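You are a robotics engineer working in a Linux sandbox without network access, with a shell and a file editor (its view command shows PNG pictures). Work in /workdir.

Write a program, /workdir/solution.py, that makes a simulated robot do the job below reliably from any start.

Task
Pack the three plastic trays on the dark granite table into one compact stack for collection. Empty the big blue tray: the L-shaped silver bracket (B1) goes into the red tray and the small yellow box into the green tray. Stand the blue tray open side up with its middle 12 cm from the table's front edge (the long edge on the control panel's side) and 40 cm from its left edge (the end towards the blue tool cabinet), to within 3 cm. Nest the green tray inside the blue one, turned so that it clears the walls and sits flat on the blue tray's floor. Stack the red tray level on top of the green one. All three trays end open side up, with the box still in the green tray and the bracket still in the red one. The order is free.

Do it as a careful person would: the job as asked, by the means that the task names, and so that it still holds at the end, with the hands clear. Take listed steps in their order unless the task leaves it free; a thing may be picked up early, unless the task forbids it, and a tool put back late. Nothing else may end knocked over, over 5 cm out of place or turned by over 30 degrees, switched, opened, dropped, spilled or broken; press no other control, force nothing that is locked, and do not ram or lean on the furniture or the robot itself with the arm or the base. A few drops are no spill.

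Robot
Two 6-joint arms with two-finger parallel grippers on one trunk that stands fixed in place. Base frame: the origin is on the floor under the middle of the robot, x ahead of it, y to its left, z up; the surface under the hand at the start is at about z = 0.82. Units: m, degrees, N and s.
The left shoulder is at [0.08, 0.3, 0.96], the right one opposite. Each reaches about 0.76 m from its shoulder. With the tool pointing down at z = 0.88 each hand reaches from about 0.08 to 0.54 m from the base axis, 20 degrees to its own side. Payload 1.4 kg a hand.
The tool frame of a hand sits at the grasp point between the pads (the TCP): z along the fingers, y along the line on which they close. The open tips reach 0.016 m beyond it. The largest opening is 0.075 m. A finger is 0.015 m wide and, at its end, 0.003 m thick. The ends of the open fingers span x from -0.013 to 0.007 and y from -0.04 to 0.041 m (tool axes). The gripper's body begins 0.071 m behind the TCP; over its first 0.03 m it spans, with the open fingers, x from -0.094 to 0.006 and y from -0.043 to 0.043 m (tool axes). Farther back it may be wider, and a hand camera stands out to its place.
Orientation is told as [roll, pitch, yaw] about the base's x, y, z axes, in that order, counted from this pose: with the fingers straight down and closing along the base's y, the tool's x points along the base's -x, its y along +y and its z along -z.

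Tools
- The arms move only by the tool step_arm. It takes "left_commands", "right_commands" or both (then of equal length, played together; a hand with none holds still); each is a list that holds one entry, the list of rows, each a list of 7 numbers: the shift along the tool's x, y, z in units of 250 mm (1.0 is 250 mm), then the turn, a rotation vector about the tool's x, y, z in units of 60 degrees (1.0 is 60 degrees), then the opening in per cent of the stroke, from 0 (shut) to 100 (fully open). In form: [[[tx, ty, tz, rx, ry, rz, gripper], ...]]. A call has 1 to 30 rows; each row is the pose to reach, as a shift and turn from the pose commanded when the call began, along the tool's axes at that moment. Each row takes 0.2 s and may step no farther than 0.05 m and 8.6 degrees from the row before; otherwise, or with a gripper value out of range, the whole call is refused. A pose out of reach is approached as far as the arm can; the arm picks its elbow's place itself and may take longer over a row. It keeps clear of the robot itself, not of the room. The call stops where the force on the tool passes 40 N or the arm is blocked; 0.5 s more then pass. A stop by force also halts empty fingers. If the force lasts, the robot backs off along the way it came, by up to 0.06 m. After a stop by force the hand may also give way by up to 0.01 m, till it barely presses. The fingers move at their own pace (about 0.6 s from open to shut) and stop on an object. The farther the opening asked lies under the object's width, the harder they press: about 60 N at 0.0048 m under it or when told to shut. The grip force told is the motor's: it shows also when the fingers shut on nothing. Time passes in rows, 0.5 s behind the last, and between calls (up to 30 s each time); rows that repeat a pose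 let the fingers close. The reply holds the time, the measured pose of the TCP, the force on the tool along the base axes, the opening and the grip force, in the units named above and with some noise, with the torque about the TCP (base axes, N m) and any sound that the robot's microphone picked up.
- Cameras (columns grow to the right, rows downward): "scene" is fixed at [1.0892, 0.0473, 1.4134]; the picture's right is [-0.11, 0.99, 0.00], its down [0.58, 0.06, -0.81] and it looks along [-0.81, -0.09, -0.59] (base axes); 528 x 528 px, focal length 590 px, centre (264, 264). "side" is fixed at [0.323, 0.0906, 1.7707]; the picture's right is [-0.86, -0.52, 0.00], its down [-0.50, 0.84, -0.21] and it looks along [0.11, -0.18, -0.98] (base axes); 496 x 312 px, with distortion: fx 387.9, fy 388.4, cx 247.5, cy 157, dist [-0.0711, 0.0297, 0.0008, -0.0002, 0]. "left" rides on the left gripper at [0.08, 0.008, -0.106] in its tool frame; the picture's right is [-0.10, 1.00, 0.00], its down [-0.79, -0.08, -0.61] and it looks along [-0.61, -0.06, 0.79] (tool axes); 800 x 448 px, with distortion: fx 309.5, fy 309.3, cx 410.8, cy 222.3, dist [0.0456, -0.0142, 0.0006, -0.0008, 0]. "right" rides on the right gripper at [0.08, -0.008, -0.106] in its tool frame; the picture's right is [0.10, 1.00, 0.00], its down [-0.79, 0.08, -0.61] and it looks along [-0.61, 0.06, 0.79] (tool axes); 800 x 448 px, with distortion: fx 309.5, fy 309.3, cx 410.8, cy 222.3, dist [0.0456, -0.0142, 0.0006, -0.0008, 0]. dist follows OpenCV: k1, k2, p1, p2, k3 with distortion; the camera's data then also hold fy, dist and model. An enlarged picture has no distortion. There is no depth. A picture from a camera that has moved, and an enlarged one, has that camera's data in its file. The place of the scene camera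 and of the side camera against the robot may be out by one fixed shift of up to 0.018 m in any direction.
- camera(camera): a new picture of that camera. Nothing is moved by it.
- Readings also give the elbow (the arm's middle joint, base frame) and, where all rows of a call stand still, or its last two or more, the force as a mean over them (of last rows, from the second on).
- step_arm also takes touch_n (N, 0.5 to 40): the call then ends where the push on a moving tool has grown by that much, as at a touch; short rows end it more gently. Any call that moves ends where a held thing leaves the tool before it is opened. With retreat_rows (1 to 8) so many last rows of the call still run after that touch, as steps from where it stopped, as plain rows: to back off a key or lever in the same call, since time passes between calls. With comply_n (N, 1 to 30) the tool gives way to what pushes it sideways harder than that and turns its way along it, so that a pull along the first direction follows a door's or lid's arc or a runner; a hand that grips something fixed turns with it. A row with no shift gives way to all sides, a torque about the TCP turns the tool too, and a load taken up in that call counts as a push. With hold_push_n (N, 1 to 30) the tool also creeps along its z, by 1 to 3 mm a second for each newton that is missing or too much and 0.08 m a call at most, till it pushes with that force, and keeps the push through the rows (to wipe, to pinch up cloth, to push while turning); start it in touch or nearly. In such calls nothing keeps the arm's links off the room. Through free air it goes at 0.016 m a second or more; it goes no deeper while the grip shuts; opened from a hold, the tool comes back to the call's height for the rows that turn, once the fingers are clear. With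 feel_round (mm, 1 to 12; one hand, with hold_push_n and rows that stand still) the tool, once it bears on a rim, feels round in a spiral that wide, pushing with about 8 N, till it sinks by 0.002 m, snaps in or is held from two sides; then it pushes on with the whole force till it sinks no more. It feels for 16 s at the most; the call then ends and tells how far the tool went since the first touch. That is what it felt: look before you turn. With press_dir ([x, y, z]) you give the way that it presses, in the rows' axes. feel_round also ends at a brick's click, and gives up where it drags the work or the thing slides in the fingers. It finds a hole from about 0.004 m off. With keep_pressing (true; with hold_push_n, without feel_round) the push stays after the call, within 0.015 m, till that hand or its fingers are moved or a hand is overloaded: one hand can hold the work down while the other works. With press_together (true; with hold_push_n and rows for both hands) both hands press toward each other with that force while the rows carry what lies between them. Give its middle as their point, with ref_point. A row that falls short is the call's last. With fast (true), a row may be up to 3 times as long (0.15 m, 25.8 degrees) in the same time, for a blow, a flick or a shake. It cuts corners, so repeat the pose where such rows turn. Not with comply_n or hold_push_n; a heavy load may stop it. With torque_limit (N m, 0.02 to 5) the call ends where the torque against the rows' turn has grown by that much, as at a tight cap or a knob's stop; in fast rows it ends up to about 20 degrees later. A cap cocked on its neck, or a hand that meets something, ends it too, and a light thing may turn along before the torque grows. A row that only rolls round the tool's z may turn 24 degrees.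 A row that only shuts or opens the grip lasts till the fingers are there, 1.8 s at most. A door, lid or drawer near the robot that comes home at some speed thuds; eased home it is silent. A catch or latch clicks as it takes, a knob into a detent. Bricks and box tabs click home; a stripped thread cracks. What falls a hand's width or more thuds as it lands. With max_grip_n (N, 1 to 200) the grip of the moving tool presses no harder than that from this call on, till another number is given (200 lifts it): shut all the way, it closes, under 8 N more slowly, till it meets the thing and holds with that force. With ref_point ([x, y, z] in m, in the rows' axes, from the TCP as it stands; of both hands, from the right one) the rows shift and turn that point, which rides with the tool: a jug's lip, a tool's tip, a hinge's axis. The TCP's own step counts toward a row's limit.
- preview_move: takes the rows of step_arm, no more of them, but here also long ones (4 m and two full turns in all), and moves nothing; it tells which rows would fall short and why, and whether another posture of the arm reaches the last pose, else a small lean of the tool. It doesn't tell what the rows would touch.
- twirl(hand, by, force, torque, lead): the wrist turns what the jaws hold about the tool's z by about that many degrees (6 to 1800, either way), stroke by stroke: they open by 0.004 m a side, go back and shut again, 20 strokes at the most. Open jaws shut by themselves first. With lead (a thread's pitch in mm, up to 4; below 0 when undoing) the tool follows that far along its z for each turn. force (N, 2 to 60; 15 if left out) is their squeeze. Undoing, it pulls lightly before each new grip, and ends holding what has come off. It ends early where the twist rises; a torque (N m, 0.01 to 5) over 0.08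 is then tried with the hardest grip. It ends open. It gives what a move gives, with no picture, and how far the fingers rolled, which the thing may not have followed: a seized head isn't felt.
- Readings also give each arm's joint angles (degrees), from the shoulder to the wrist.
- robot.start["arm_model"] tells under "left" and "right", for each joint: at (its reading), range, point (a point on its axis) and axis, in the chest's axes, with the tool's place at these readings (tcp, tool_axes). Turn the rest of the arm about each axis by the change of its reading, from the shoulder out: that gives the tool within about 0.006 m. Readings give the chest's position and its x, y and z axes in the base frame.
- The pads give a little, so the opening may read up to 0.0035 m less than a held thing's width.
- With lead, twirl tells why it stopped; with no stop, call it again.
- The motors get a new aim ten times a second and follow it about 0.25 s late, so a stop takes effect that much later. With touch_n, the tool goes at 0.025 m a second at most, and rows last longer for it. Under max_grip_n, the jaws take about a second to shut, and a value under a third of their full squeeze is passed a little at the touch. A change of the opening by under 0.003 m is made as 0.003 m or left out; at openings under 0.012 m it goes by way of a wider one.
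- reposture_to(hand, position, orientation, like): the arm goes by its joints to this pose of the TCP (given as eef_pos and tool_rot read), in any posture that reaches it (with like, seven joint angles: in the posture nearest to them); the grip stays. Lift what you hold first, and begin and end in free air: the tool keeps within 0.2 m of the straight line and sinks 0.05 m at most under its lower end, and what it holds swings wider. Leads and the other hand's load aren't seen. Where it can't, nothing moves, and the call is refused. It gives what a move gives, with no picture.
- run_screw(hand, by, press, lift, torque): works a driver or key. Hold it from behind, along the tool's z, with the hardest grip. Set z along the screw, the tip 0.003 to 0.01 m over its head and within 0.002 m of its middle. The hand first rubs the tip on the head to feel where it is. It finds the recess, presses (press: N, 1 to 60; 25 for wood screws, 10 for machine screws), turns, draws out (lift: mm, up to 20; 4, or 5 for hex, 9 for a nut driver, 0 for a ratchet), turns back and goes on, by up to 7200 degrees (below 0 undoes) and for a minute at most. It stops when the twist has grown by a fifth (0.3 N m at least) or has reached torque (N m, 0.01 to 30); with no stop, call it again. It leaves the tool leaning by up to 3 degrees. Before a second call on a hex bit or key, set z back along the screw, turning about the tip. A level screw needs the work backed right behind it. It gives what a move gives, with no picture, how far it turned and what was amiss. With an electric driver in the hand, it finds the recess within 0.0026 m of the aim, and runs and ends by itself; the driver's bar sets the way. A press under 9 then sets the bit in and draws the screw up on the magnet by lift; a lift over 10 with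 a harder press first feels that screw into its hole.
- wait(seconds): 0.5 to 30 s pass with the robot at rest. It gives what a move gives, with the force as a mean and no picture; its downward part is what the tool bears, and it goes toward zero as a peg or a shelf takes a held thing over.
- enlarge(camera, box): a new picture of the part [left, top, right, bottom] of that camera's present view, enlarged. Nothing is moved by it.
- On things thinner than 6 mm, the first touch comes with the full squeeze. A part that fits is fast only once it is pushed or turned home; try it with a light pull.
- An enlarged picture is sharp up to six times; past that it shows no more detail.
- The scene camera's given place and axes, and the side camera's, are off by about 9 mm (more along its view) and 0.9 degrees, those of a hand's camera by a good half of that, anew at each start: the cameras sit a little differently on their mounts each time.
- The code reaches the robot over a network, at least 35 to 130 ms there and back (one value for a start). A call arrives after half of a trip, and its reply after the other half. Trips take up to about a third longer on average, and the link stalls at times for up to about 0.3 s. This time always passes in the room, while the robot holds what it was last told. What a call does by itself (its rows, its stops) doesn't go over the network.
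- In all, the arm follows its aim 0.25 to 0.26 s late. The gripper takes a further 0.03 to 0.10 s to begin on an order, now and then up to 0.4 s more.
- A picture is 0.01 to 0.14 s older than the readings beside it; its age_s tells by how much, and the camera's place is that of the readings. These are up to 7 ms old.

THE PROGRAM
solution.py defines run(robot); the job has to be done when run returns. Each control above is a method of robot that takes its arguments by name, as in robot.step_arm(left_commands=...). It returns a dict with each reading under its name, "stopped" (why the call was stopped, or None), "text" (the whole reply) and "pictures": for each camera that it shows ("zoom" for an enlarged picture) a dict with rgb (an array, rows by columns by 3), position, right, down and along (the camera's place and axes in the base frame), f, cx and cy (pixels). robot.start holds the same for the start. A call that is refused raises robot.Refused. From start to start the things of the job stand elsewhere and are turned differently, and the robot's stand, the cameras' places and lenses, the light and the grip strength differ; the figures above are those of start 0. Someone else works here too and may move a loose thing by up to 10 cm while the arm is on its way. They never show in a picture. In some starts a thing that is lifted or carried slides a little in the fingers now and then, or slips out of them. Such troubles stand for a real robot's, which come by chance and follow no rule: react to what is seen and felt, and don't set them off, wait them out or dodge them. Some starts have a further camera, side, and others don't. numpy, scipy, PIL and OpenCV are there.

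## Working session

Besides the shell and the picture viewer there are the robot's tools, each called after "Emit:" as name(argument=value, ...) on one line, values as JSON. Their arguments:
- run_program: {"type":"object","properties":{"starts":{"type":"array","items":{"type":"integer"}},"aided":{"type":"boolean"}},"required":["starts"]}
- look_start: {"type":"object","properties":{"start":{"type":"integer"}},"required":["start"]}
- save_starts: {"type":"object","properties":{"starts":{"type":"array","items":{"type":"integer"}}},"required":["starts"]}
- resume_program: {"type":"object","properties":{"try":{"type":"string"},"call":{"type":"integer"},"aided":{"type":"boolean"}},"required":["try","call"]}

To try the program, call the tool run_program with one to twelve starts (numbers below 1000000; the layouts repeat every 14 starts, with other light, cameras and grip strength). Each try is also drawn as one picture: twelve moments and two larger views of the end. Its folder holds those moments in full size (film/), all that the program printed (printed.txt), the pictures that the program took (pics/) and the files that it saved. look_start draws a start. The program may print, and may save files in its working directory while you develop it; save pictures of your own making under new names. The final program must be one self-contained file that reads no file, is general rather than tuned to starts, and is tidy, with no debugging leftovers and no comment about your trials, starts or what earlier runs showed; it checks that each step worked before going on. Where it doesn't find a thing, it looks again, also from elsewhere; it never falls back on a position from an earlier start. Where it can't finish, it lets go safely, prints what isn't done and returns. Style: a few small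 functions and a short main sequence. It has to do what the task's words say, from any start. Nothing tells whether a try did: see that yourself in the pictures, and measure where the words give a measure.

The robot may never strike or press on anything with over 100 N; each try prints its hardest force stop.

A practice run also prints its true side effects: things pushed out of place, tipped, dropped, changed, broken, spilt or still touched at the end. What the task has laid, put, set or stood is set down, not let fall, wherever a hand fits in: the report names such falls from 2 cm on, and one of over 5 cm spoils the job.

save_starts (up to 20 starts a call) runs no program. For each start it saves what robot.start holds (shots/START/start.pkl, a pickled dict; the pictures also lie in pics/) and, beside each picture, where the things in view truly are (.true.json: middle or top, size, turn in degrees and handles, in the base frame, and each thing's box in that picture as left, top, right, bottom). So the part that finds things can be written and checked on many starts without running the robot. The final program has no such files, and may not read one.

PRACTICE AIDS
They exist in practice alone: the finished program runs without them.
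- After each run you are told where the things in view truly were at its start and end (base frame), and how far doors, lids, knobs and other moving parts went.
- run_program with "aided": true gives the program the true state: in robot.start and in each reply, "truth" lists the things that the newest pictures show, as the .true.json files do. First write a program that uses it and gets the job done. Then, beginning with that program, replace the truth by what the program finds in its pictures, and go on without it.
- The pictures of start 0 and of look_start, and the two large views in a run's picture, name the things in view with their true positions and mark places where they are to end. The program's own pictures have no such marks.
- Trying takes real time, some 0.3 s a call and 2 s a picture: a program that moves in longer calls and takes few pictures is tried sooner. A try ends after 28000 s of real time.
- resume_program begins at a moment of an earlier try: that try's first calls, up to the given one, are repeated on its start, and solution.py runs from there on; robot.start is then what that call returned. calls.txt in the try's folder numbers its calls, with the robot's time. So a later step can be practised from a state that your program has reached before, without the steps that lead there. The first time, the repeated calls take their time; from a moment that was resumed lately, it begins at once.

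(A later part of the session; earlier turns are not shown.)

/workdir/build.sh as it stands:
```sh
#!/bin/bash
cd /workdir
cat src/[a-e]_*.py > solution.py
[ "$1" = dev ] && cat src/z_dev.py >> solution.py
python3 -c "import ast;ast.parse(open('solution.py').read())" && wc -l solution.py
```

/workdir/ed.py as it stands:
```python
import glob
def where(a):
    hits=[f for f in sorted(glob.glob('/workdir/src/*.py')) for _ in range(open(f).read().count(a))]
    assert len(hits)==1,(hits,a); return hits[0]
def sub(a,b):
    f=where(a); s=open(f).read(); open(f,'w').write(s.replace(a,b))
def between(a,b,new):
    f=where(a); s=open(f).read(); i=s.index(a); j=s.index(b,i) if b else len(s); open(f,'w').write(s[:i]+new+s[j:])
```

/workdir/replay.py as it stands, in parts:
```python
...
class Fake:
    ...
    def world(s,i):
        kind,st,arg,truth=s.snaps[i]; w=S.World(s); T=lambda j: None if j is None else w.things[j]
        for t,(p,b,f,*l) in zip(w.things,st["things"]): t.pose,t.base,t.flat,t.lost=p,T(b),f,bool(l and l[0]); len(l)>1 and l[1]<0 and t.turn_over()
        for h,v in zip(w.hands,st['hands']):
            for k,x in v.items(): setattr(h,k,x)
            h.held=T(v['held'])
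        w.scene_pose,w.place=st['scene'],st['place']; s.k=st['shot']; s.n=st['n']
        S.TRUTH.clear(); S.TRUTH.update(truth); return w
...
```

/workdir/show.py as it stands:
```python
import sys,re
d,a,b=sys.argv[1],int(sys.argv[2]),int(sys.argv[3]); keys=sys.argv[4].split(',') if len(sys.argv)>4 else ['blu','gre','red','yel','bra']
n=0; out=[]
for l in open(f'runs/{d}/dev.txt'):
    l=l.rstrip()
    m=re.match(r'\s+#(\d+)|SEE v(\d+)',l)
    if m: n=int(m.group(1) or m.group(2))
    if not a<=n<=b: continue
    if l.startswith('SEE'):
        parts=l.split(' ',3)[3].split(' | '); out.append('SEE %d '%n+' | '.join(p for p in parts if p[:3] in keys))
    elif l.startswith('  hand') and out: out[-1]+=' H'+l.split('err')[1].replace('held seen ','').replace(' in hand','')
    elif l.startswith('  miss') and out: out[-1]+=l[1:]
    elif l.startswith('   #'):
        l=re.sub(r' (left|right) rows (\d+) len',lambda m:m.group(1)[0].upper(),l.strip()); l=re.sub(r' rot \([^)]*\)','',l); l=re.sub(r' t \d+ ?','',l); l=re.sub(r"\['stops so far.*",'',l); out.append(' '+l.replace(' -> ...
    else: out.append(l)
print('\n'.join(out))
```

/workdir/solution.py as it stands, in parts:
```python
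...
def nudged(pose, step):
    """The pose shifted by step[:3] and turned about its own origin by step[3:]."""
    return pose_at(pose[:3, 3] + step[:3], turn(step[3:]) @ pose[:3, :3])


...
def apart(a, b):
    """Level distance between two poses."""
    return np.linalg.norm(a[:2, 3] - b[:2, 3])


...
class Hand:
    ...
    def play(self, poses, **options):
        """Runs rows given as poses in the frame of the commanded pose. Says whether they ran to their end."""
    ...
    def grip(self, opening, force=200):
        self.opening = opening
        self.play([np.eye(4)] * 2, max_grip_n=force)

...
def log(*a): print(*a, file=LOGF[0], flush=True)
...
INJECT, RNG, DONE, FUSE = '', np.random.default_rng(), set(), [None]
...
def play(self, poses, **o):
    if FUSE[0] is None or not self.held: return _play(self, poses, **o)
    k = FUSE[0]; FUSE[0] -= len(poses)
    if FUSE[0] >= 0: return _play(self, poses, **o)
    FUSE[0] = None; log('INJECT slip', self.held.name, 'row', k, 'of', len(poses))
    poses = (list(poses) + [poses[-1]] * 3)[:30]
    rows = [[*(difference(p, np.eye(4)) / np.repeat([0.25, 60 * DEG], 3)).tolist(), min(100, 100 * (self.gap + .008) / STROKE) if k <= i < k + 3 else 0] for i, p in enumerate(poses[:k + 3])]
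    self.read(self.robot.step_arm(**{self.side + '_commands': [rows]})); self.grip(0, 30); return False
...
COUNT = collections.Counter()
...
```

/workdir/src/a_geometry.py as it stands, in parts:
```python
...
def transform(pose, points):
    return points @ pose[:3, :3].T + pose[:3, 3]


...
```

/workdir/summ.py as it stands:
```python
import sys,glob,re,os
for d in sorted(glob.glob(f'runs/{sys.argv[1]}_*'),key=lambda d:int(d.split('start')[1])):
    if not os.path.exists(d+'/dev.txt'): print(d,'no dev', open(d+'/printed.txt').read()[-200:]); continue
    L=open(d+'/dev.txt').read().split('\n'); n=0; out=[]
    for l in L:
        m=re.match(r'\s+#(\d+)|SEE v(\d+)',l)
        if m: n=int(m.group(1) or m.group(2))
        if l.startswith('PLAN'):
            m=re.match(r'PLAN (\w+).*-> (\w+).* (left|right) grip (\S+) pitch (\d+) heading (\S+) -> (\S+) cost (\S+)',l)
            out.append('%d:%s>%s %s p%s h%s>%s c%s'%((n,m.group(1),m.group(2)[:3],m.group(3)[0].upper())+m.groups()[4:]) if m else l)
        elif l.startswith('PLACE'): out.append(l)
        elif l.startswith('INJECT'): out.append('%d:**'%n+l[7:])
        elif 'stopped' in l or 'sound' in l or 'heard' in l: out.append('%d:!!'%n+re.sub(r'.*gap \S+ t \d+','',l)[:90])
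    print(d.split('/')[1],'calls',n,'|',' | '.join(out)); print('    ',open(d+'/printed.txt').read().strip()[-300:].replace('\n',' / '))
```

```bash
cd /workdir && python3 show.py 032_start53 5 62 bra,blu | cut -c1-220
```

```text
SEE 5 blu* (440,-83,0) 86 t0 e(-0,-0,0)-0 T0 | bra NONE
SEE 6 blu* (439,-82,0) 86 t0 e(-1,1,0)-0 T0 | bra NONE
 #7L 143 g100(458,304,966) F (-4,1,-2) 74.5 miss (1,0,5)
SEE 8 blu* (439,-82,0) 86 t0 e(-1,1,0)-0 T0 | bra NONE H (-1,3,-4) (-0,0,-0)
 #9L 58 g100(431,256,965) F (-3,1,-2) 74.5 miss (-0,1,1)
SEE 10 blu* (439,-82,0) 86 t0 e(-1,1,0)-0 T0 | bra NONE H (-1,3,-3) (0,1,-0)
 #11L 55 g100(446,204,963) F (-6,3,-3) 74.5 miss (-0,-0,-0)
SEE 12 blu (439,-82,0) 86 t0 e(-1,1,0)-0 T0 | bra NONE H (-1,3,-2) (0,1,-0)
 #13L 201 g100(359,366,1033) F (-0,-1,-4) 74.5 miss (-1,-1,1)
SEE 14 blu (439,-82,0) 86 t0 e(-1,1,0)-0 T0 | bra NONE
SEE 14 blu (439,-82,0) 86 t0 e(-1,1,0)-0 T0 | bra NONE
SEE 14 blu (439,-82,0) 86 t0 e(-1,1,0)-0 T0 | bra NONE
SEE 14 blu (439,-82,0) 86 t0 e(-1,1,0)-0 T0 | bra NONE
 #15L 325 g100(484,79,958) F (-6,3,-2) 74.5 miss (-3,3,-4)
SEE 16 blu* (440,-82,0) 86 t0 e(-0,1,0)-0 T0 | bra NONE H (0,6,-4) (1,1,0)
 #17L 57 g100(442,42,962) F (5,-2,2) 74.5 miss (1,-0,-3)
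SEE 18 blu* (440,-83,0) 86 t0 e(-0,0,0)0 T0 | bra NONE H (2,6,-4) (1,1,-0)
 #19L 51 g100(424,-6,967) F (-3,4,-2) 74.5 miss (-5,3,3)
SEE 20 blu* (440,-83,0) 86 t0 e(-0,0,0)0 T0 | bra NONE H (2,5,-5) (1,1,-0)
 #21L 382 g100(359,364,1028) F (-2,-1,-2) 74.5 miss (1,-1,-7)
SEE 22 blu (440,-83,0) 86 t0 e(-0,0,0)0 T0 | bra*! (496,34,4) -90 t0 e(0,3,-12)0 T34
SEE 22 blu (440,-83,0) 86 t0 e(-0,0,0)0 T0 | bra! (496,34,4) -90 t0 e(0,3,-12)0 T34
SEE 22 blu (440,-83,0) 86 t0 e(-0,0,0)0 T0 | bra! (496,34,4) -90 t0 e(0,3,-12)0 T34
SEE 22 blu (440,-83,0) 86 t0 e(-0,0,0)0 T0 | bra! (496,34,4) -90 t0 e(0,3,-12)0 T34
 #23L 102 g100(378,265,1025) F (-2,1,-2) 74.5 miss (-0,-0,-0)
SEE 24 blu* (440,-82,0) 86 t0 e(-0,1,0)-0 T0 | bra! (496,34,4) -90 t0 e(0,3,-12)0 T34 H (-1,3,-4) (0,1,-0)
 #25L 106 g100(361,367,1037) F (2,-0,1) 74.5 miss (0,0,4)
PLACE (462,4,820) 89.9 (2,4)
SEE 26 blu* (440,-83,0) 86 t0 e(-0,0,0)-0 T0 | bra! (496,34,4) -90 t0 e(0,3,-12)0 T34
SEE 27 blu* (439,-82,0) 86 t0 e(-1,1,0)-0 T0 | bra! (496,34,4) -90 t0 e(0,3,-12)0 T34
PLAN bracket -> None left grip (-12,12,20) pitch 25 heading 0 -> 0 cost 13.3 0.1s
PLAN bracket -> red tray left grip (-12,12,20) pitch 25 heading 0 -> 10 cost 13.4 0.2s
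 #28L 357 g47(462,50,917) F (-2,2,-0) 34.5 miss (-1,-0,-2)
SEE 29 blu* (439,-83,0) 86 t0 e(-1,0,0)-0 T0 | bra! (496,34,4) -90 t0 e(0,3,-12)0 T34 H (0,7,-3) (1,1,-0)
 #30L 58 g47(502,47,878) F (-5,3,-0) 34.5 miss (0,1,-0)
SEE 31 blu* (439,-83,0) 86 t0 e(-1,-0,0)-0 T0 | bra! (496,34,4) -90 t0 e(0,3,-12)0 T34 H (1,5,-4) (1,1,-0)
 #32L 34 g47(504,47,847) F (0,-1,2) 34.5 miss (3,-1,-1)
SEE 33 blu* (439,-83,0) 86 t0 e(-1,-0,0)-0 T0 | bra! (496,34,4) -90 t0 e(1,2,-11)2 T33 H (1,5,-4) (1,1,-0)
 #34L 0 g0(503,48,847) F (-0,1,1) 25.5
 #35L 84 g0(501,49,913) F (0,1,-3) 25.5 miss (-2,1,-4)
SEE 36 blu* (439,-83,0) 86 t0 e(-1,-0,0)-0 T0 | bra! (491,36,71) -90 t1 e(-2,0,-9)-1 T30 H (-1,5,-4) (1,1,-1) False (-11,20,15)
 #37L 137 g0(552,175,917) F (-2,-0,-1) 25.5 miss (0,-1,2)
SEE 38 blu (439,-83,0) 86 t0 e(-1,-0,0)-0 T0 | bra! (545,158,75) -85 t1 e(-0,-1,-11)-1 T32 H (-1,2,-4) (1,1,-1) False (-11,20,15)
 #39L 140 g0(603,306,916) F (-9,-1,-2) 25.5 miss (-1,-0,-0)
SEE 40 blu (439,-83,0) 86 t0 e(-1,-0,0)-0 T0 | bra! (599,285,74) -79 t1 e(1,-2,-10)-0 T31 H (1,-1,-3) (0,2,-0) False (-11,20,15)
 #41L 80 g0(605,308,849) F (5,-2,5) 25.5 miss (4,-0,10)
SEE 42 blu (439,-83,0) 86 t0 e(-1,-0,0)-0 T0 | bra! (600,288,9) -80 t1 e(-0,-1,-10)-0 T31 H (-0,0,-2) (-0,2,-1) False (-11,20,15)
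 #43L 0 g47(605,307,850) F (-3,-0,-0) 35.5
 #44L 62 g47(604,309,887) F (1,-0,-2) 35.5 miss (-1,1,-11)
 #45L 49 g47(565,302,917) F (10,1,2) 35.5 miss (1,-0,0)
SEE 47 blu* (440,-82,0) 86 t0 e(-0,1,0)-0 T0 | bra* (597,291,4) -86 t0 e(-1,1,0)-1 T0 H (0,2,-4) (0,1,-0)
 #48L 247 g100(358,368,1035) F (2,-1,1) 75.0 miss (-1,-0,1)
SEE 49 blu* (440,-83,0) 86 t0 e(-0,0,0)-0 T0 | bra (597,290,4) -86 t0 e(-1,0,0)-1 T0
SEE 50 blu* (440,-82,0) 86 t0 e(-0,1,0)-0 T0 | bra (597,290,4) -86 t0 e(-1,0,0)-1 T0
PLAN blue tray -> None right grip (-4,66,28) pitch 15 heading 86 -> 90 cost 10.0 0.1s
 #51R 275 g36(369,-121,921) F (-2,-2,-1) 27.5 miss (-2,1,-1)
SEE 52 blu* (439,-82,0) 86 t0 e(-1,1,0)-0 T0 | bra (597,290,4) -86 t0 e(-1,0,0)-1 T0 H (4,1,0) (-1,-1,4)
 #53R 54 g36(368,-84,882) F (-3,-3,-0) 27.5 miss (-0,-1,0)
SEE 54 blu* (439,-82,0) 86 t0 e(-1,1,0)-0 T0 | bra (597,290,4) -86 t0 e(-1,0,0)-1 T0 H (5,1,-0) (-1,-1,4)
 #55R 35 g36(372,-81,851) F (-1,-0,2) 27.5 miss (3,2,3)
SEE 56 blu* (439,-82,0) 86 t0 e(-1,1,0)-0 T0 | bra (597,290,4) -86 t0 e(-1,0,0)-1 T0 H (4,1,-0) (-1,-1,4)
 #57R 0 g0(372,-81,850) F (1,1,3) 2.5
 #58R 63 g0(370,-82,900) F (0,-0,-1) 0.0stopped in row 7 (right hand): the held thing left the tool; the commanded pose is now the measured one ['stopped in row 7 (right hand): the held thing left the tool; the commanded
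 #59R 0 g36(370,-82,900) F (0,1,-0) 27.0
 #60R 42 g36(370,-83,936) F (-1,-0,-2) 27.0 miss (-0,-1,-1)
 #61R 50 g36(368,-123,967) F (0,1,-1) 27.0 miss (1,0,1)
```

```bash
cd /workdir && cat > x_back.py <<'E'

BUDGET = 900
_carry2, _check2, _pack2 = carry, check, pack
STATE = {}
class Back(Exception): pass
def check(world, way):
    _check2(world, way)
    if STATE.get('on') and way.base is not None:
        if not way.thing.is_tray and not STATE.get('swung'):
            STATE['swung'] = True; h = way.hand
            p = h.pose
            h.grip(0, 1.0); h.play([np.eye(4)] * 3); h.grip(0, 30); log('INJECT swivel', way.thing.name, 'gap %.1f' % (1000 * h.gap))
        if apart(way.thing.pose, way.base.pose) < 0.05: raise Back
def carry(world, way):
    if way.thing in DONE or way.base is None or way.thing.is_tray: return _carry2(world, way)
    DONE.add(way.thing); STATE.update(on=True, swung=False)
    try: return _carry2(world, way)
    except Back: log('INJECT back', way.thing.name); return False
    finally: STATE['on'] = False
_steps = steps_left
def steps_left(world):
    s = _steps(world)
    if len(s) == 1 and 'p1' not in DONE:
        DONE.add('p1'); world.place = nudged(world.place, np.r_[0.03, RNG.choice([-.05, .05]), 0, 0, 0, .2]); log('INJECT place 1'); COUNT.clear(); return _steps(world)
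    if not s and 'p2' not in DONE:
        DONE.add('p2'); world.place = nudged(world.place, np.r_[-0.03, RNG.choice([-.05, .05]), 0, 0, 0, -.2]); log('INJECT place 2'); COUNT.clear(); return _steps(world)
    return s
E
./build.sh dev && cat x_back.py >> solution.py
```

```text
1490 solution.py
```

Emit:
run_program(starts=[0,2,8,11], aided=true)

```text
start 0: the program ran to its end; ended at 320 s after 219 calls; force stops 0; side effects: none; picture: runs/033_start0/film.png
truly, at the start (base frame, m): angle bracket middle [0.606, 0.075, 0.831], turned -90.0 degrees; reject tray middle [0.486, 0.229, 0.837], turned -9.0 degrees; stylus box middle [0.603, -0.015, 0.832], turned 0.0 degrees; pass tray middle [0.466, -0.227, 0.837], turned -148.0 degrees; incoming tray middle [0.573, 0.047, 0.834], turned -90.0 degrees; granite table middle [1.0, -0.43, 0.755], turned -90.0 degrees; program dial middle [0.69, -0.294, 0.852], turned to 0.0 degrees (shut 0.0, open 150.0); speed dial middle [0.69, -0.228, 0.852], turned to 75.0 degrees (shut 0.0, open 150.0); minus y key middle [0.696, -0.378, 0.847], slid to -0.0 (shut 0.0, open 0.003); minus x key middle [0.726, -0.348, 0.847], slid to -0.0 (shut 0.0, open 0.003); plus x key middle [0.726, -0.408, 0.847], slid to -0.0 (shut 0.0, open 0.003); back light switch middle [0.756, -0.29, 0.846], turned to -11.0 degrees (shut -11.0, open 11.0); dome light switch middle [0.756, -0.255, 0.846], turned to -11.0 degrees (shut -11.0, open 11.0); plus y key middle [0.756, -0.378, 0.847], slid to -0.0 (shut 0.0, open 0.003); ring light switch middle [0.756, -0.22, 0.846], turned to 11.0 degrees (shut -11.0, open 11.0); run key middle [0.704, -0.54, 0.847], slid to -0.0 (shut 0.0, open 0.003)
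truly, at the end (base frame, m): angle bracket middle [0.557, -0.047, 0.87], turned -79.0 degrees; reject tray middle [0.545, -0.041, 0.876], turned 11.0 degrees; stylus box middle [0.544, -0.037, 0.836], turned 101.0 degrees; pass tray middle [0.543, -0.041, 0.841], turned -78.0 degrees; incoming tray middle [0.545, -0.043, 0.834], turned -79.0 degrees; granite table middle [1.0, -0.43, 0.755], turned -90.0 degrees; program dial middle [0.69, -0.294, 0.852], turned to 0.0 degrees (shut 0.0, open 150.0); minus y key middle [0.696, -0.378, 0.847], slid to -0.0 (shut 0.0, open 0.003); down key middle [0.704, -0.454, 0.847], slid to -0.0 (shut 0.0, open 0.003); speed dial middle [0.69, -0.228, 0.852], turned to 75.0 degrees (shut 0.0, open 150.0); minus x key middle [0.726, -0.348, 0.847], slid to -0.0 (shut 0.0, open 0.003); plus x key middle [0.726, -0.408, 0.847], slid to -0.0 (shut 0.0, open 0.003); park key middle [0.704, -0.5, 0.847], slid to -0.0 (shut 0.0, open 0.003); run key middle [0.704, -0.54, 0.847], slid to -0.0 (shut 0.0, open 0.003); plus y key middle [0.756, -0.378, 0.847], slid to -0.0 (shut 0.0, open 0.003); up key middle [0.751, -0.454, 0.847], slid to -0.0 (shut 0.0, open 0.003)
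truly, parts that move: program dial turns from 0 (shut) to 150 (open) degrees: 0 at the start, 0 to 0 on the way, 0 at the end; speed dial turns from 0 (shut) to 150 (open) degrees: 75 at the start, 75 to 75 on the way, 75 at the end; minus y key slides from 0 (shut) to 3 (open) mm: -0 at the start, -0 to -0 on the way, -0 at the end; minus x key slides from 0 (shut) to 3 (open) mm: -0 at the start, -0 to -0 on the way, -0 at the end; plus x key slides from 0 (shut) to 3 (open) mm: -0 at the start, -0 to -0 on the way, -0 at the end; back light switch turns from -11 (shut) to 11 (open) degrees: -11 at the start, -11 to -11 on the way, -11 at the end; dome light switch turns from -11 (shut) to 11 (open) degrees: -11 at the start, -11 to -11 on the way, -11 at the end; plus y key slides from 0 (shut) to 3 (open) mm: -0 at the start, -0 to -0 on the way, -0 at the end
~~~~~~~~~^^^^^^^^^^^^^^^^^^^^^^^^^^^^^^^^^^^^^^^
ValueError: need at least one array to concatenate

start 2: the program ran to its end; ended at 420 s after 282 calls; force stops 0; side effects: none; picture: runs/033_start2/film.png
truly, at the start (base frame, m): angle bracket middle [0.622, 0.064, 0.831], turned -90.0 degrees; reject tray middle [0.524, 0.265, 0.837], turned -160.0 degrees; stylus box middle [0.619, -0.026, 0.832], turned 0.0 degrees; pass tray middle [0.531, -0.204, 0.837], turned 117.0 degrees; incoming tray middle [0.589, 0.036, 0.834], turned -90.0 degrees; granite table middle [1.0, -0.43, 0.755], turned -90.0 degrees; program dial middle [0.69, -0.294, 0.852], turned to 0.0 degrees (shut 0.0, open 150.0); speed dial middle [0.69, -0.228, 0.852], turned to 75.0 degrees (shut 0.0, open 150.0); minus y key middle [0.696, -0.378, 0.847], slid to -0.0 (shut 0.0, open 0.003); minus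 x key middle [0.726, -0.348, 0.847], slid to -0.0 (shut 0.0, open 0.003); down key middle [0.704, -0.454, 0.847], slid to -0.0 (shut 0.0, open 0.003); plus x key middle [0.726, -0.408, 0.847], slid to -0.0 (shut 0.0, open 0.003); back light switch middle [0.756, -0.29, 0.846], turned to -11.0 degrees (shut -11.0, open 11.0); dome light switch middle [0.756, -0.255, 0.846], turned to -11.0 degrees (shut -11.0, open 11.0); park key middle [0.704, -0.5, 0.847], slid to -0.0 (shut 0.0, open 0.003); plus y key middle [0.756, -0.378, 0.847], slid to -0.0 (shut 0.0, open 0.003)
truly, at the end (base frame, m): angle bracket middle [0.561, 0.047, 0.87], turned -77.0 degrees; reject tray middle [0.55, 0.049, 0.876], turned -166.0 degrees; stylus box middle [0.549, 0.047, 0.836], turned 12.0 degrees; pass tray middle [0.546, 0.049, 0.841], turned 103.0 degrees; incoming tray middle [0.548, 0.05, 0.834], turned -77.0 degrees; granite table middle [1.0, -0.43, 0.755], turned -90.0 degrees; program dial middle [0.69, -0.294, 0.852], turned to 0.0 degrees (shut 0.0, open 150.0); minus y key middle [0.696, -0.378, 0.847], slid to -0.0 (shut 0.0, open 0.003); speed dial middle [0.69, -0.228, 0.852], turned to 75.0 degrees (shut 0.0, open 150.0); down key middle [0.704, -0.454, 0.847], slid to -0.0 (shut 0.0, open 0.003); minus x key middle [0.726, -0.348, 0.847], slid to -0.0 (shut 0.0, open 0.003); plus x key middle [0.726, -0.408, 0.847], slid to -0.0 (shut 0.0, open 0.003); park key middle [0.704, -0.5, 0.847], slid to -0.0 (shut 0.0, open 0.003); run key middle [0.704, -0.54, 0.847], slid to -0.0 (shut 0.0, open 0.003); plus y key middle [0.756, -0.378, 0.847], slid to -0.0 (shut 0.0, open 0.003); up key middle [0.751, -0.454, 0.847], slid to -0.0 (shut 0.0, open 0.003)
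truly, parts that move: program dial turns from 0 (shut) to 150 (open) degrees: 0 at the start, 0 to 0 on the way, 0 at the end; speed dial turns from 0 (shut) to 150 (open) degrees: 75 at the start, 75 to 75 on the way, 75 at the end; minus y key slides from 0 (shut) to 3 (open) mm: -0 at the start, -0 to -0 on the way, -0 at the end; minus x key slides from 0 (shut) to 3 (open) mm: -0 at the start, -0 to -0 on the way, -0 at the end; down key slides from 0 (shut) to 3 (open) mm: -0 at the start, -0 to -0 on the way, -0 at the end; plus x key slides from 0 (shut) to 3 (open) mm: -0 at the start, -0 to -0 on the way, -0 at the end; back light switch turns from -11 (shut) to 11 (open) degrees: -11 at the start, -11 to -11 on the way, -11 at the end; dome light switch turns from -11 (shut) to 11 (open) degrees: -11 at the start, -11 to -11 on the way, -11 at the end
~~~~~~~~~^^^^^^^^^^^^^^^^^^^^^^^^^^^^^^^^^^^^^^^
ValueError: need at least one array to concatenate

start 8: the program ran to its end; ended at 340 s after 239 calls; force stops 0; side effects: none; picture: runs/033_start8/film.png
truly, at the start (base frame, m): angle bracket middle [0.621, 0.002, 0.831], turned -90.0 degrees; reject tray middle [0.474, 0.158, 0.837], turned -17.0 degrees; stylus box middle [0.618, -0.088, 0.832], turned 0.0 degrees; pass tray middle [0.535, -0.336, 0.837], turned 13.0 degrees; incoming tray middle [0.588, -0.026, 0.834], turned -90.0 degrees; granite table middle [1.0, -0.48, 0.755], turned -90.0 degrees; speed dial middle [0.69, -0.278, 0.852], turned to 75.0 degrees (shut 0.0, open 150.0); program dial middle [0.69, -0.344, 0.852], turned to 0.0 degrees (shut 0.0, open 150.0); minus y key middle [0.696, -0.428, 0.847], slid to -0.0 (shut 0.0, open 0.003); minus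 x key middle [0.726, -0.398, 0.847], slid to -0.0 (shut 0.0, open 0.003); dome light switch middle [0.756, -0.305, 0.846], turned to -11.0 degrees (shut -11.0, open 11.0); ring light switch middle [0.756, -0.27, 0.846], turned to 11.0 degrees (shut -11.0, open 11.0); back light switch middle [0.756, -0.34, 0.846], turned to -11.0 degrees (shut -11.0, open 11.0); plus x key middle [0.726, -0.458, 0.847], slid to -0.0 (shut 0.0, open 0.003); down key middle [0.704, -0.504, 0.847], slid to -0.0 (shut 0.0, open 0.003); plus y key middle [0.756, -0.428, 0.847], slid to -0.0 (shut 0.0, open 0.003)
truly, at the end (base frame, m): angle bracket middle [0.556, 0.004, 0.87], turned -77.0 degrees; reject tray middle [0.543, 0.008, 0.876], turned 12.0 degrees; stylus box middle [0.545, 0.009, 0.836], turned 102.0 degrees; pass tray middle [0.544, 0.008, 0.841], turned 102.0 degrees; incoming tray middle [0.545, 0.005, 0.834], turned -78.0 degrees; granite table middle [1.0, -0.48, 0.755], turned -90.0 degrees; program dial middle [0.69, -0.344, 0.852], turned to 0.0 degrees (shut 0.0, open 150.0); minus y key middle [0.696, -0.428, 0.847], slid to -0.0 (shut 0.0, open 0.003); speed dial middle [0.69, -0.278, 0.852], turned to 75.0 degrees (shut 0.0, open 150.0); minus x key middle [0.726, -0.398, 0.847], slid to -0.0 (shut 0.0, open 0.003); down key middle [0.704, -0.504, 0.847], slid to -0.0 (shut 0.0, open 0.003); plus x key middle [0.726, -0.458, 0.847], slid to -0.0 (shut 0.0, open 0.003); park key middle [0.704, -0.55, 0.847], slid to -0.0 (shut 0.0, open 0.003); back light switch middle [0.756, -0.34, 0.846], turned to -11.0 degrees (shut -11.0, open 11.0); plus y key middle [0.756, -0.428, 0.847], slid to -0.0 (shut 0.0, open 0.003); dome light switch middle [0.756, -0.305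, 0.846], turned to -11.0 degrees (shut -11.0, open 11.0)
truly, parts that move: speed dial turns from 0 (shut) to 150 (open) degrees: 75 at the start, 75 to 75 on the way, 75 at the end; program dial turns from 0 (shut) to 150 (open) degrees: 0 at the start, 0 to 0 on the way, 0 at the end; minus y key slides from 0 (shut) to 3 (open) mm: -0 at the start, -0 to -0 on the way, -0 at the end; minus x key slides from 0 (shut) to 3 (open) mm: -0 at the start, -0 to -0 on the way, -0 at the end; dome light switch turns from -11 (shut) to 11 (open) degrees: -11 at the start, -11 to -11 on the way, -11 at the end; ring light switch turns from -11 (shut) to 11 (open) degrees: 11 at the start, 11 to 11 on the way, 11 at the end; back light switch turns from -11 (shut) to 11 (open) degrees: -11 at the start, -11 to -11 on the way, -11 at the end; plus x key slides from 0 (shut) to 3 (open) mm: -0 at the start, -0 to -0 on the way, -0 at the end
~~~~~~~~~^^^^^^^^^^^^^^^^^^^^^^^^^^^^^^^^^^^^^^^
ValueError: need at least one array to concatenate

start 11: the program ran to its end; ended at 355 s after 251 calls; force stops 0; side effects: none; picture: runs/033_start11/film.png
truly, at the start (base frame, m): angle bracket middle [0.61, -0.004, 0.831], turned -90.0 degrees; reject tray middle [0.556, 0.221, 0.837], turned 133.0 degrees; stylus box middle [0.607, -0.094, 0.832], turned 0.0 degrees; pass tray middle [0.478, -0.22, 0.837], turned -147.0 degrees; incoming tray middle [0.577, -0.032, 0.834], turned -90.0 degrees; granite table middle [0.95, -0.43, 0.755], turned -90.0 degrees; program dial middle [0.64, -0.294, 0.852], turned to 0.0 degrees (shut 0.0, open 150.0); speed dial middle [0.64, -0.228, 0.852], turned to 75.0 degrees (shut 0.0, open 150.0); minus y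 key middle [0.646, -0.378, 0.847], slid to -0.0 (shut 0.0, open 0.003); minus x key middle [0.676, -0.348, 0.847], slid to -0.0 (shut 0.0, open 0.003); plus x key middle [0.676, -0.408, 0.847], slid to -0.0 (shut 0.0, open 0.003); down key middle [0.654, -0.454, 0.847], slid to -0.0 (shut 0.0, open 0.003); back light switch middle [0.706, -0.29, 0.846], turned to -11.0 degrees (shut -11.0, open 11.0); dome light switch middle [0.706, -0.255, 0.846], turned to -11.0 degrees (shut -11.0, open 11.0); plus y key middle [0.706, -0.378, 0.847], slid to -0.0 (shut 0.0, open 0.003); ring light switch middle [0.706, -0.22, 0.846], turned to 11.0 degrees (shut -11.0, open 11.0)
truly, at the end (base frame, m): angle bracket middle [0.492, 0.064, 0.87], turned 57.0 degrees; reject tray middle [0.493, 0.054, 0.876], turned -168.0 degrees; stylus box middle [0.491, 0.057, 0.836], turned 102.0 degrees; pass tray middle [0.493, 0.056, 0.841], turned -78.0 degrees; incoming tray middle [0.492, 0.052, 0.834], turned -78.0 degrees; granite table middle [0.95, -0.43, 0.755], turned -90.0 degrees; minus y key middle [0.646, -0.378, 0.847], slid to -0.0 (shut 0.0, open 0.003); program dial middle [0.64, -0.294, 0.852], turned to 0.0 degrees (shut 0.0, open 150.0); down key middle [0.654, -0.454, 0.847], slid to -0.0 (shut 0.0, open 0.003); speed dial middle [0.64, -0.228, 0.852], turned to 75.0 degrees (shut 0.0, open 150.0); minus x key middle [0.676, -0.348, 0.847], slid to -0.0 (shut 0.0, open 0.003); plus x key middle [0.676, -0.408, 0.847], slid to -0.0 (shut 0.0, open 0.003); park key middle [0.654, -0.5, 0.847], slid to -0.0 (shut 0.0, open 0.003); run key middle [0.654, -0.54, 0.847], slid to -0.0 (shut 0.0, open 0.003); plus y key middle [0.706, -0.378, 0.847], slid to -0.0 (shut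 0.0, open 0.003); up key middle [0.701, -0.454, 0.847], slid to -0.0 (shut 0.0, open 0.003)
truly, parts that move: program dial turns from 0 (shut) to 150 (open) degrees: 0 at the start, 0 to 0 on the way, 0 at the end; speed dial turns from 0 (shut) to 150 (open) degrees: 75 at the start, 75 to 75 on the way, 75 at the end; minus y key slides from 0 (shut) to 3 (open) mm: -0 at the start, -0 to -0 on the way, -0 at the end; minus x key slides from 0 (shut) to 3 (open) mm: -0 at the start, -0 to -0 on the way, -0 at the end; plus x key slides from 0 (shut) to 3 (open) mm: -0 at the start, -0 to -0 on the way, -0 at the end; down key slides from 0 (shut) to 3 (open) mm: -0 at the start, -0 to -0 on the way, -0 at the end; back light switch turns from -11 (shut) to 11 (open) degrees: -11 at the start, -11 to -11 on the way, -11 at the end; dome light switch turns from -11 (shut) to 11 (open) degrees: -11 at the start, -11 to -11 on the way, -11 at the end
The bracket slipped out of the fingers.
The red tray slipped out of the fingers.
~~~~~~~~~^^^^^^^^^^^^^^^^^^^^^^^^^^^^^^^^^^^^^^^
ValueError: need at least one array to concatenate
```

```bash
cd /workdir && python3 - <<'E'
from ed import between
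between('''    solid = np.vstack([transform(thing.pose, thing.solid) for thing in things])
    points = points[points''','''

def others(''','''    least = 0.01
    for thing in things:
        solid = transform(thing.pose, thing.solid)
        low = points[points[:, 2] < solid[:, 2].max() + least]
        least = np.hypot(cdist(low[:, :2], solid[:, :2]), np.maximum(low[:, 2:] - solid[:, 2], 0)).min(initial=least)
    return least
''')
E
./build.sh; python3 summ.py 033 | cut -c1-700; grep -n -A22 "INJECT swivel bracket" runs/033_start2/dev.txt | grep -o "INJECT.*\|bra[*! ]*(.*" | cut -c1-120; grep -n -A22 "INJECT swivel bracket" runs/033_start0/dev.txt | grep -o "INJECT.*\|bra[*! ]*(.*" | cut -c1-120
```

```text
1378 solution.py
033_start0 calls 219 | PLACE (512,4,820) 89.9 (2,4) | 12:blue>Non L p25 h-0>-0 c11.6 | 35:bracket>Non R p45 h91>91 c16.6 | 35:bracket>red L p35 h1>-9 c15.2 | 48:**swivel bracket gap 21.7 | 52:**back bracket | 66:bracket>Non R p45 h90>90 c16.5 | 66:bracket>red L p35 h0>-9 c15.3 | 90:yellow>Non R p25 h0>0 c15.3 | 90:yellow>gre R p25 h0>32 c13.9 | 102:**swivel yellow box gap 21.3 | 106:**back yellow box | 120:yellow>Non R p25 h1>1 c16.9 | 120:yellow>gre R p25 h1>32 c15.4 | 143:green>blu R p15 h-58>1 c11.1 | 171:**place 1 | 171:blue>Non R p15 h1>11 c11.2 | 193:red>gre L p35 h-9>11 c12.9 | 219:**place 2
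     ~~~~~~~~~^^^^^^^^^^^^^^^^^^^^^^^^^^^^^^^^^^^^^^^ / ValueError: need at least one array to concatenate
033_start2 calls 282 | PLACE (511,1,820) 89.8 (1,1) | 12:blue>Non L p25 h0>-0 c12.3 | 34:bracket>Non L p35 h-0>-0 c16.5 | 34:bracket>red L p35 h-0>20 c15.6 | 46:**swivel bracket gap 21.3 | 50:**back bracket | 64:bracket>Non L p35 h-0>-0 c16.6 | 64:bracket>red L p35 h-0>20 c15.6 | 88:yellow>Non R p25 h-0>-0 c15.4 | 88:yellow>gre R p25 h-0>27 c14.7 | 100:**swivel yellow box gap 21.3 | 102:**back yellow box | 114:yellow>Non R p45 h90>90 c28.5 | 114:yellow>gre R p45 h90>27 c26.8 | 158:blue>Non L p15 h-1>-0 c10.1 | 180:yellow>Non L p35 h2>2 c13.9 | 180:yellow>gre R p45 h2>27 c13.8 | 204:green>blu R p15 h27>0 c11.3 | 230:**place 1 | 230:blue>Non L p15 h0>11 c10.5 | 256:red>gre L p25 h20>13 c11.1 |
     ~~~~~~~~~^^^^^^^^^^^^^^^^^^^^^^^^^^^^^^^^^^^^^^^ / ValueError: need at least one array to concatenate
033_start8 calls 239 | PLACE (513,-44,820) 90.1 (3,6) | 12:blue>Non R p25 h0>0 c12.2 | 34:bracket>Non R p45 h90>90 c16.1 | 34:bracket>red L p35 h-0>-16 c15.5 | 46:**swivel bracket gap 21.6 | 50:**back bracket | 64:bracket>Non L p35 h-0>-0 c17.1 | 64:bracket>red L p35 h-0>-16 c15.5 | 87:yellow>Non R p25 h-1>-1 c14.8 | 87:yellow>gre R p25 h-1>14 c14.3 | 99:**swivel yellow box gap 21.3 | 103:**back yellow box | 117:yellow>Non R p25 h-1>-1 c13.1 | 117:yellow>gre R p25 h-1>14 c12.5 | 140:green>blu R p15 h-77>-0 c10.9 | 166:**place 1 | 166:red>Non L p15 h-16>12 c8.8 | 188:blue>Non R p25 h-0>12 c11.5 | 210:red>gre L p25 h11>12 c11.6 | 239:**place 2
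     ~~~~~~~~~^^^^^^^^^^^^^^^^^^^^^^^^^^^^^^^^^^^^^^^ / ValueError: need at least one array to concatenate
033_start11 calls 251 | PLACE (464,2,820) 89.9 (4,2) | 12:blue>Non R p25 h0>-0 c11.9 | 35:bracket>Non L p25 h-1>-1 c13.5 | 35:bracket>red L p25 h-91>-2 c12.7 | 48:**swivel bracket gap 17.5 | 52:**back bracket | 66:bracket>Non L p25 h-89>-89 c13.4 | 66:bracket>red L p25 h-89>-2 c12.6 | 74:!! stopped in row 6 (left hand): the held thing left the tool; the commanded pose is now the | 81:bracket>Non L p25 h-89>-89 c13.3 | 81:bracket>red L p25 h-89>-2 c12.6 | 105:yellow>Non R p15 h-1>-1 c12.5 | 105:yellow>gre R p15 h-1>33 c11.7 | 117:**swivel yellow box gap 21.1 | 121:**back yellow box | 133:yellow>Non R p15 h-0>-0 c13.3 | 133:yellow>gre R p15 h-0>33 c12.5 | 156:green>blu R p15 h-57>-1 c10.1 | 18
     The bracket slipped out of the fingers. / The red tray slipped out of the fingers. / ~~~~~~~~~^^^^^^^^^^^^^^^^^^^^^^^^^^^^^^^^^^^^^^^ / ValueError: need at least one array to concatenate
INJECT swivel bracket gap 21.3
bra! (537,143,72) -81 t0 e(-4,0,-1)-1 T0
bra! (536,262,74) -70 t1 e(-1,3,-1)-0 T1
INJECT back bracket
bra! (534,145,76) -80 t0 e(-4,1,-0)-1 T1
bra! (546,27,66) -89 t1 e(-4,-0,-1)-0 T1
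bra! (546,26,3) -90 t1 e(-4,0,-1)-0 T1
INJECT swivel bracket gap 21.7
bra! (520,127,75) -95 t1 e(-0,1,-0)0 T0
bra! (494,220,76) -99 t0 e(-0,0,-1)0 T0
INJECT back bracket
bra! (519,129,75) -94 t1 e(-1,1,-1)-1 T0
bra! (552,29,75) -89 t0 e(-1,-1,-0)0 T0
bra! (551,31,4) -89 t0 e(-1,-0,-1)1 T0
```

```bash
cd /workdir && python3 show.py 033_start2 86 160 yel,blu | cut -c1-200
```

```text
 #86L 203 g100(360,372,1029) F (-1,-1,-2) 74.9 miss (-2,1,1)
SEE 87 blu* (512,-0,0) 90 t0 e(-2,-1,0)-0 T0 | yel* (543,-63,4) -0 t0 e(-1,-1,0)-0 T0
SEE 88 blu* (512,0,0) 90 t0 e(-2,-1,0)-0 T0 | yel* (543,-63,4) -0 t0 e(-1,-1,0)-0 T0
PLAN yellow box -> None right grip (-5,0,20) pitch 25 heading -0 -> -0 cost 15.4 0.1s
PLAN yellow box -> green tray right grip (-5,0,20) pitch 25 heading -0 -> 27 cost 14.7 0.4s
 #89R 359 g47(498,-64,918) F (-4,-3,-2) 35.0 miss (-0,0,1)
SEE 90 blu* (512,0,0) 90 t0 e(-2,-1,0)-0 T0 | yel* (543,-62,4) -0 t0 e(-1,-0,0)-0 T0 H (-2,-4,-2) (-0,1,1)
 #91R 60 g47(541,-57,879) F (-6,-3,-0) 35.0 miss (1,2,2)
SEE 92 blu* (513,1,0) 90 t0 e(-1,-0,0)-0 T0 | yel* (543,-62,4) -0 t0 e(-1,-0,0)-0 T0 H (-3,-2,-2) (-0,1,1)
 #93R 37 g47(540,-60,846) F (-1,1,1) 35.0 miss (-1,0,1)
SEE 94 blu* (513,1,0) 90 t0 e(-1,0,0)-0 T0 | yel* (542,-62,4) 0 t0 e(-2,-0,0)0 T0 H (-3,-2,-1) (-0,0,1)
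 #95R 0 g0(540,-61,844) F (5,3,2) 21.3
 #96R 73 g0(539,-62,914) F (0,1,0) 21.3 miss (-1,-0,0)
SEE 97 blu* (513,1,0) 90 t0 e(-1,-0,0)-0 T0 | yel! (542,-63,73) -0 t1 e(-2,1,-1)-1 T1 H (-2,-2,-1) (-0,1,1) False (0,-1,15)
 #98R 0 g0(540,-63,914) F (-0,0,-0) 21.7
 #99R 0 g0(540,-63,914) F (2,1,1) 21.7
 #100R 0 g0(539,-63,914) F (0,0,-0) 21.3
INJECT swivel yellow box gap 21.3
 #101R 143 g0(527,-204,913) F (6,2,1) 21.3 miss (-1,1,-1)
SEE 102 blu* (513,1,0) 90 t0 e(-1,0,0)0 T0 | yel! (529,-202,73) 27 t1 e(-2,-0,-1)-1 T1 H (-3,-0,-1) (0,1,1) False (0,-1,15)
INJECT back yellow box
 #103R 145 g0(542,-62,918) F (4,2,1) 21.3 miss (2,1,4)
SEE 104 blu* (513,1,0) 90 t0 e(-1,-0,0)-0 T0 | yel! (546,-64,77) 0 t0 e(-1,2,-1)-1 T1 H (-2,-3,-2) (-0,1,0) False (0,-1,15)
 #105R 83 g0(540,-60,844) F (0,-1,3) 21.3 miss (1,0,6)
SEE 106 blu* (512,1,0) 90 t0 e(-2,0,0)-0 T0 | yel! (543,-64,3) 0 t1 e(-2,1,-1)-1 T1 H (-2,-4,-1) (-0,1,1) False (0,-1,15)
 #107R 0 g47(539,-60,843) F (-1,-1,2) 35.3
 #108R 67 g47(537,-61,888) F (-1,-2,-3) 35.3 miss (-2,-1,-8)
 #109R 50 g47(498,-60,919) F (7,4,1) 35.3 miss (1,1,0)
SEE 111 blu* (512,-0,0) 90 t0 e(-2,-1,0)-0 T0 | yel* (544,-66,4) 1 t0 e(-1,-1,0)-0 T0 H (-2,-4,-3) (-0,1,1)
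 #112R 353 g100(362,-366,1035) F (-2,2,-2) 74.9 miss (0,0,2)
SEE 113 blu* (512,-0,0) 90 t0 e(-2,-1,0)-0 T0 | yel* (544,-66,4) 1 t0 e(-1,-1,0)-0 T0
SEE 114 blu* (512,0,0) 90 t0 e(-2,-1,0)-0 T0 | yel* (544,-66,4) 0 t0 e(-1,-1,0)-1 T0
PLAN yellow box -> None right grip (-0,-6,18) pitch 45 heading 90 -> 90 cost 28.5 0.2s
PLAN yellow box -> green tray right grip (-0,-6,18) pitch 45 heading 90 -> 27 cost 26.8 1.2s
 #115R 342 g97(548,-110,918) F (-8,-1,-1) 74.9 miss (1,-2,0)
SEE 116 blu* (513,0,0) 90 t0 e(-1,-1,0)-0 T0 | yel* (544,-67,4) 0 t0 e(-1,-2,0)-1 T0 H (-1,-4,0) (1,1,0)
 #117R 61 g97(542,-67,878) F (-3,-1,1) 74.9 miss (-3,2,3)
SEE 118 blu* (512,0,0) 90 t0 e(-2,-1,0)0 T0 | yel (544,-67,4) 1 t0 e(34,-78,0)1 T0 H (-1,-4,0) (0,0,0)
 #119R 36 g97(545,-70,841) F (0,0,1) 74.9 miss (0,-1,-1)
SEE 120 blu* (512,0,0) 90 t0 e(-2,-1,0)0 T0 | yel (544,-67,4) 1 t0 e(34,-78,0)1 T0 H (-1,-3,1) (0,0,1)
 #121R 0 g0(545,-69,840) F (2,1,2) 2.7
 #122R 0 g97(548,-68,841) F (-2,1,1) 73.0
 #123R 67 g97(545,-70,891) F (-0,-0,-1) 73.0 miss (-4,-2,-4)
 #124R 49 g97(545,-109,918) F (1,-0,-3) 73.0 miss (-1,1,-2)
SEE 126 blu (512,0,0) 90 t0 e(42,-2,0)1 T0 | yel (544,-67,4) 1 t0 e(66,-79,0)1 T0 H (-1,-1,0) (1,1,1)
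 #127R 339 g100(359,-368,1033) F (0,-0,-1) 73.0 miss (-2,1,3)
 #128R 294 g100(514,-137,954) F (-5,-2,-2) 73.0 miss (-8,-5,-6)
SEE 129 blu (512,0,0) 90 t0 e(42,-2,0)1 T0 | yel (544,-67,4) 1 t0 e(66,-79,0)1 T0 H (-0,-1,-2) (1,1,1)
 #130R 57 g100(478,-96,961) F (2,-0,0) 73.0 miss (-3,-0,-1)
SEE 131 blu (512,0,0) 90 t0 e(42,-2,0)1 T0 | yel (544,-67,4) 1 t0 e(66,-79,0)1 T0 H (-1,-3,-1) (0,1,0)
 #132R 52 g100(474,-45,947) F (0,-1,0) 73.0 miss (-5,-4,-14)
SEE 133 blu (512,0,0) 90 t0 e(42,-2,0)1 T0 | yel (544,-67,4) 1 t0 e(66,-79,0)1 T0 H (-1,-1,-4) (-1,1,0)
 #134R 356 g100(361,-369,1039) F (-2,1,-2) 73.0 miss (-0,0,5)
 #136R 414 g0(488,5,927) F (-6,-4,-2) 0.0 miss (-0,-1,-3)
SEE 137 blu (512,0,0) 90 t0 e(42,-2,0)1 T0 | yel* (475,13,4) -0 t0 e(-3,1,0)-0 T0 H (-1,-2,-5) (-0,1,0)
 #138R 49 g0(488,9,882) F (-1,-1,2) 0.0 miss (-1,1,1)
 #139R 7 g0(488,9,876) F (0,-0,2) 0.0 miss (1,0,1)
 #140R 6 g0(487,8,870) F (-0,-1,2) 0.0 miss (-0,-0,0)
 #141R 5 g0(488,8,864) F (0,0,2) 0.0 miss (1,-1,-0)
 #142R 6 g0(487,10,860) F (0,-0,2) 0.0 miss (-0,1,0)
 #143R 6 g0(490,10,860) F (2,2,4) 0.0 miss (2,1,5)
 #144R 10 g0(491,11,859) F (4,3,7) 0.0 miss (3,2,9)
 #145R 32 g0(516,15,858) F (-8,-3,5) 0.0 miss (-5,4,7)
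 #146R 49 g0(517,10,882) F (-5,-4,-1) 0.0 miss (1,-5,-18)
 #147R 10 g0(517,9,894) F (-8,-4,-2) 0.0 miss (-0,-1,-6)
 #148R 433 g100(357,-366,1038) F (-1,1,-2) 74.5 miss (-4,2,4)
 #149L 319 g100(459,84,956) F (-6,3,-2) 74.9 miss (-5,2,-2)
SEE 150 blu (512,0,0) 90 t0 e(41,-2,0)1 T0 | yel (475,13,4) -0 t0 e(-30,-8,0)-1 T0 H (-3,-0,-0) (-1,-1,1)
 #151L 52 g100(424,50,960) F (4,-1,1) 74.9 miss (4,-3,-1)
SEE 152 blu (512,0,0) 90 t0 e(41,-2,0)1 T0 | yel (475,13,4) -0 t0 e(-30,-8,0)-1 T0 H (-4,-2,-4) (-2,-0,1)
 #153L 48 g100(405,7,961) F (-0,2,-2) 74.9 miss (-5,5,-3)
SEE 154 blu (512,0,0) 90 t0 e(41,-2,0)1 T0 | yel (475,13,4) -0 t0 e(-30,-8,0)-1 T0 H (-2,-1,-2) (-2,0,1)
 #155L 372 g100(362,370,1029) F (-3,-3,-2) 74.9 miss (0,-1,-3)
SEE 157 blu* (468,1,0) 89 t0 e(-3,-1,0)0 T0 | yel* (505,19,4) 1 t0 e(0,-2,0)-0 T0
SEE 158 blu* (469,1,0) 89 t0 e(-2,-1,0)-0 T0 | yel* (505,20,4) 1 t0 e(0,-1,0)-0 T0
PLAN blue tray -> None left grip (94,4,28) pitch 15 heading -1 -> -0 cost 10.1 0.0s
 #159L 304 g36(427,97,917) F (-4,3,-1) 26.6 miss (-1,0,1)
SEE 160 blu* (470,2,0) 89 t0 e(-1,-0,0)-0 T0 | yel* (503,20,4) 0 t0 e(-2,-1,0)-1 T0 H (-3,-2,-1) (-2,-0,1)
```

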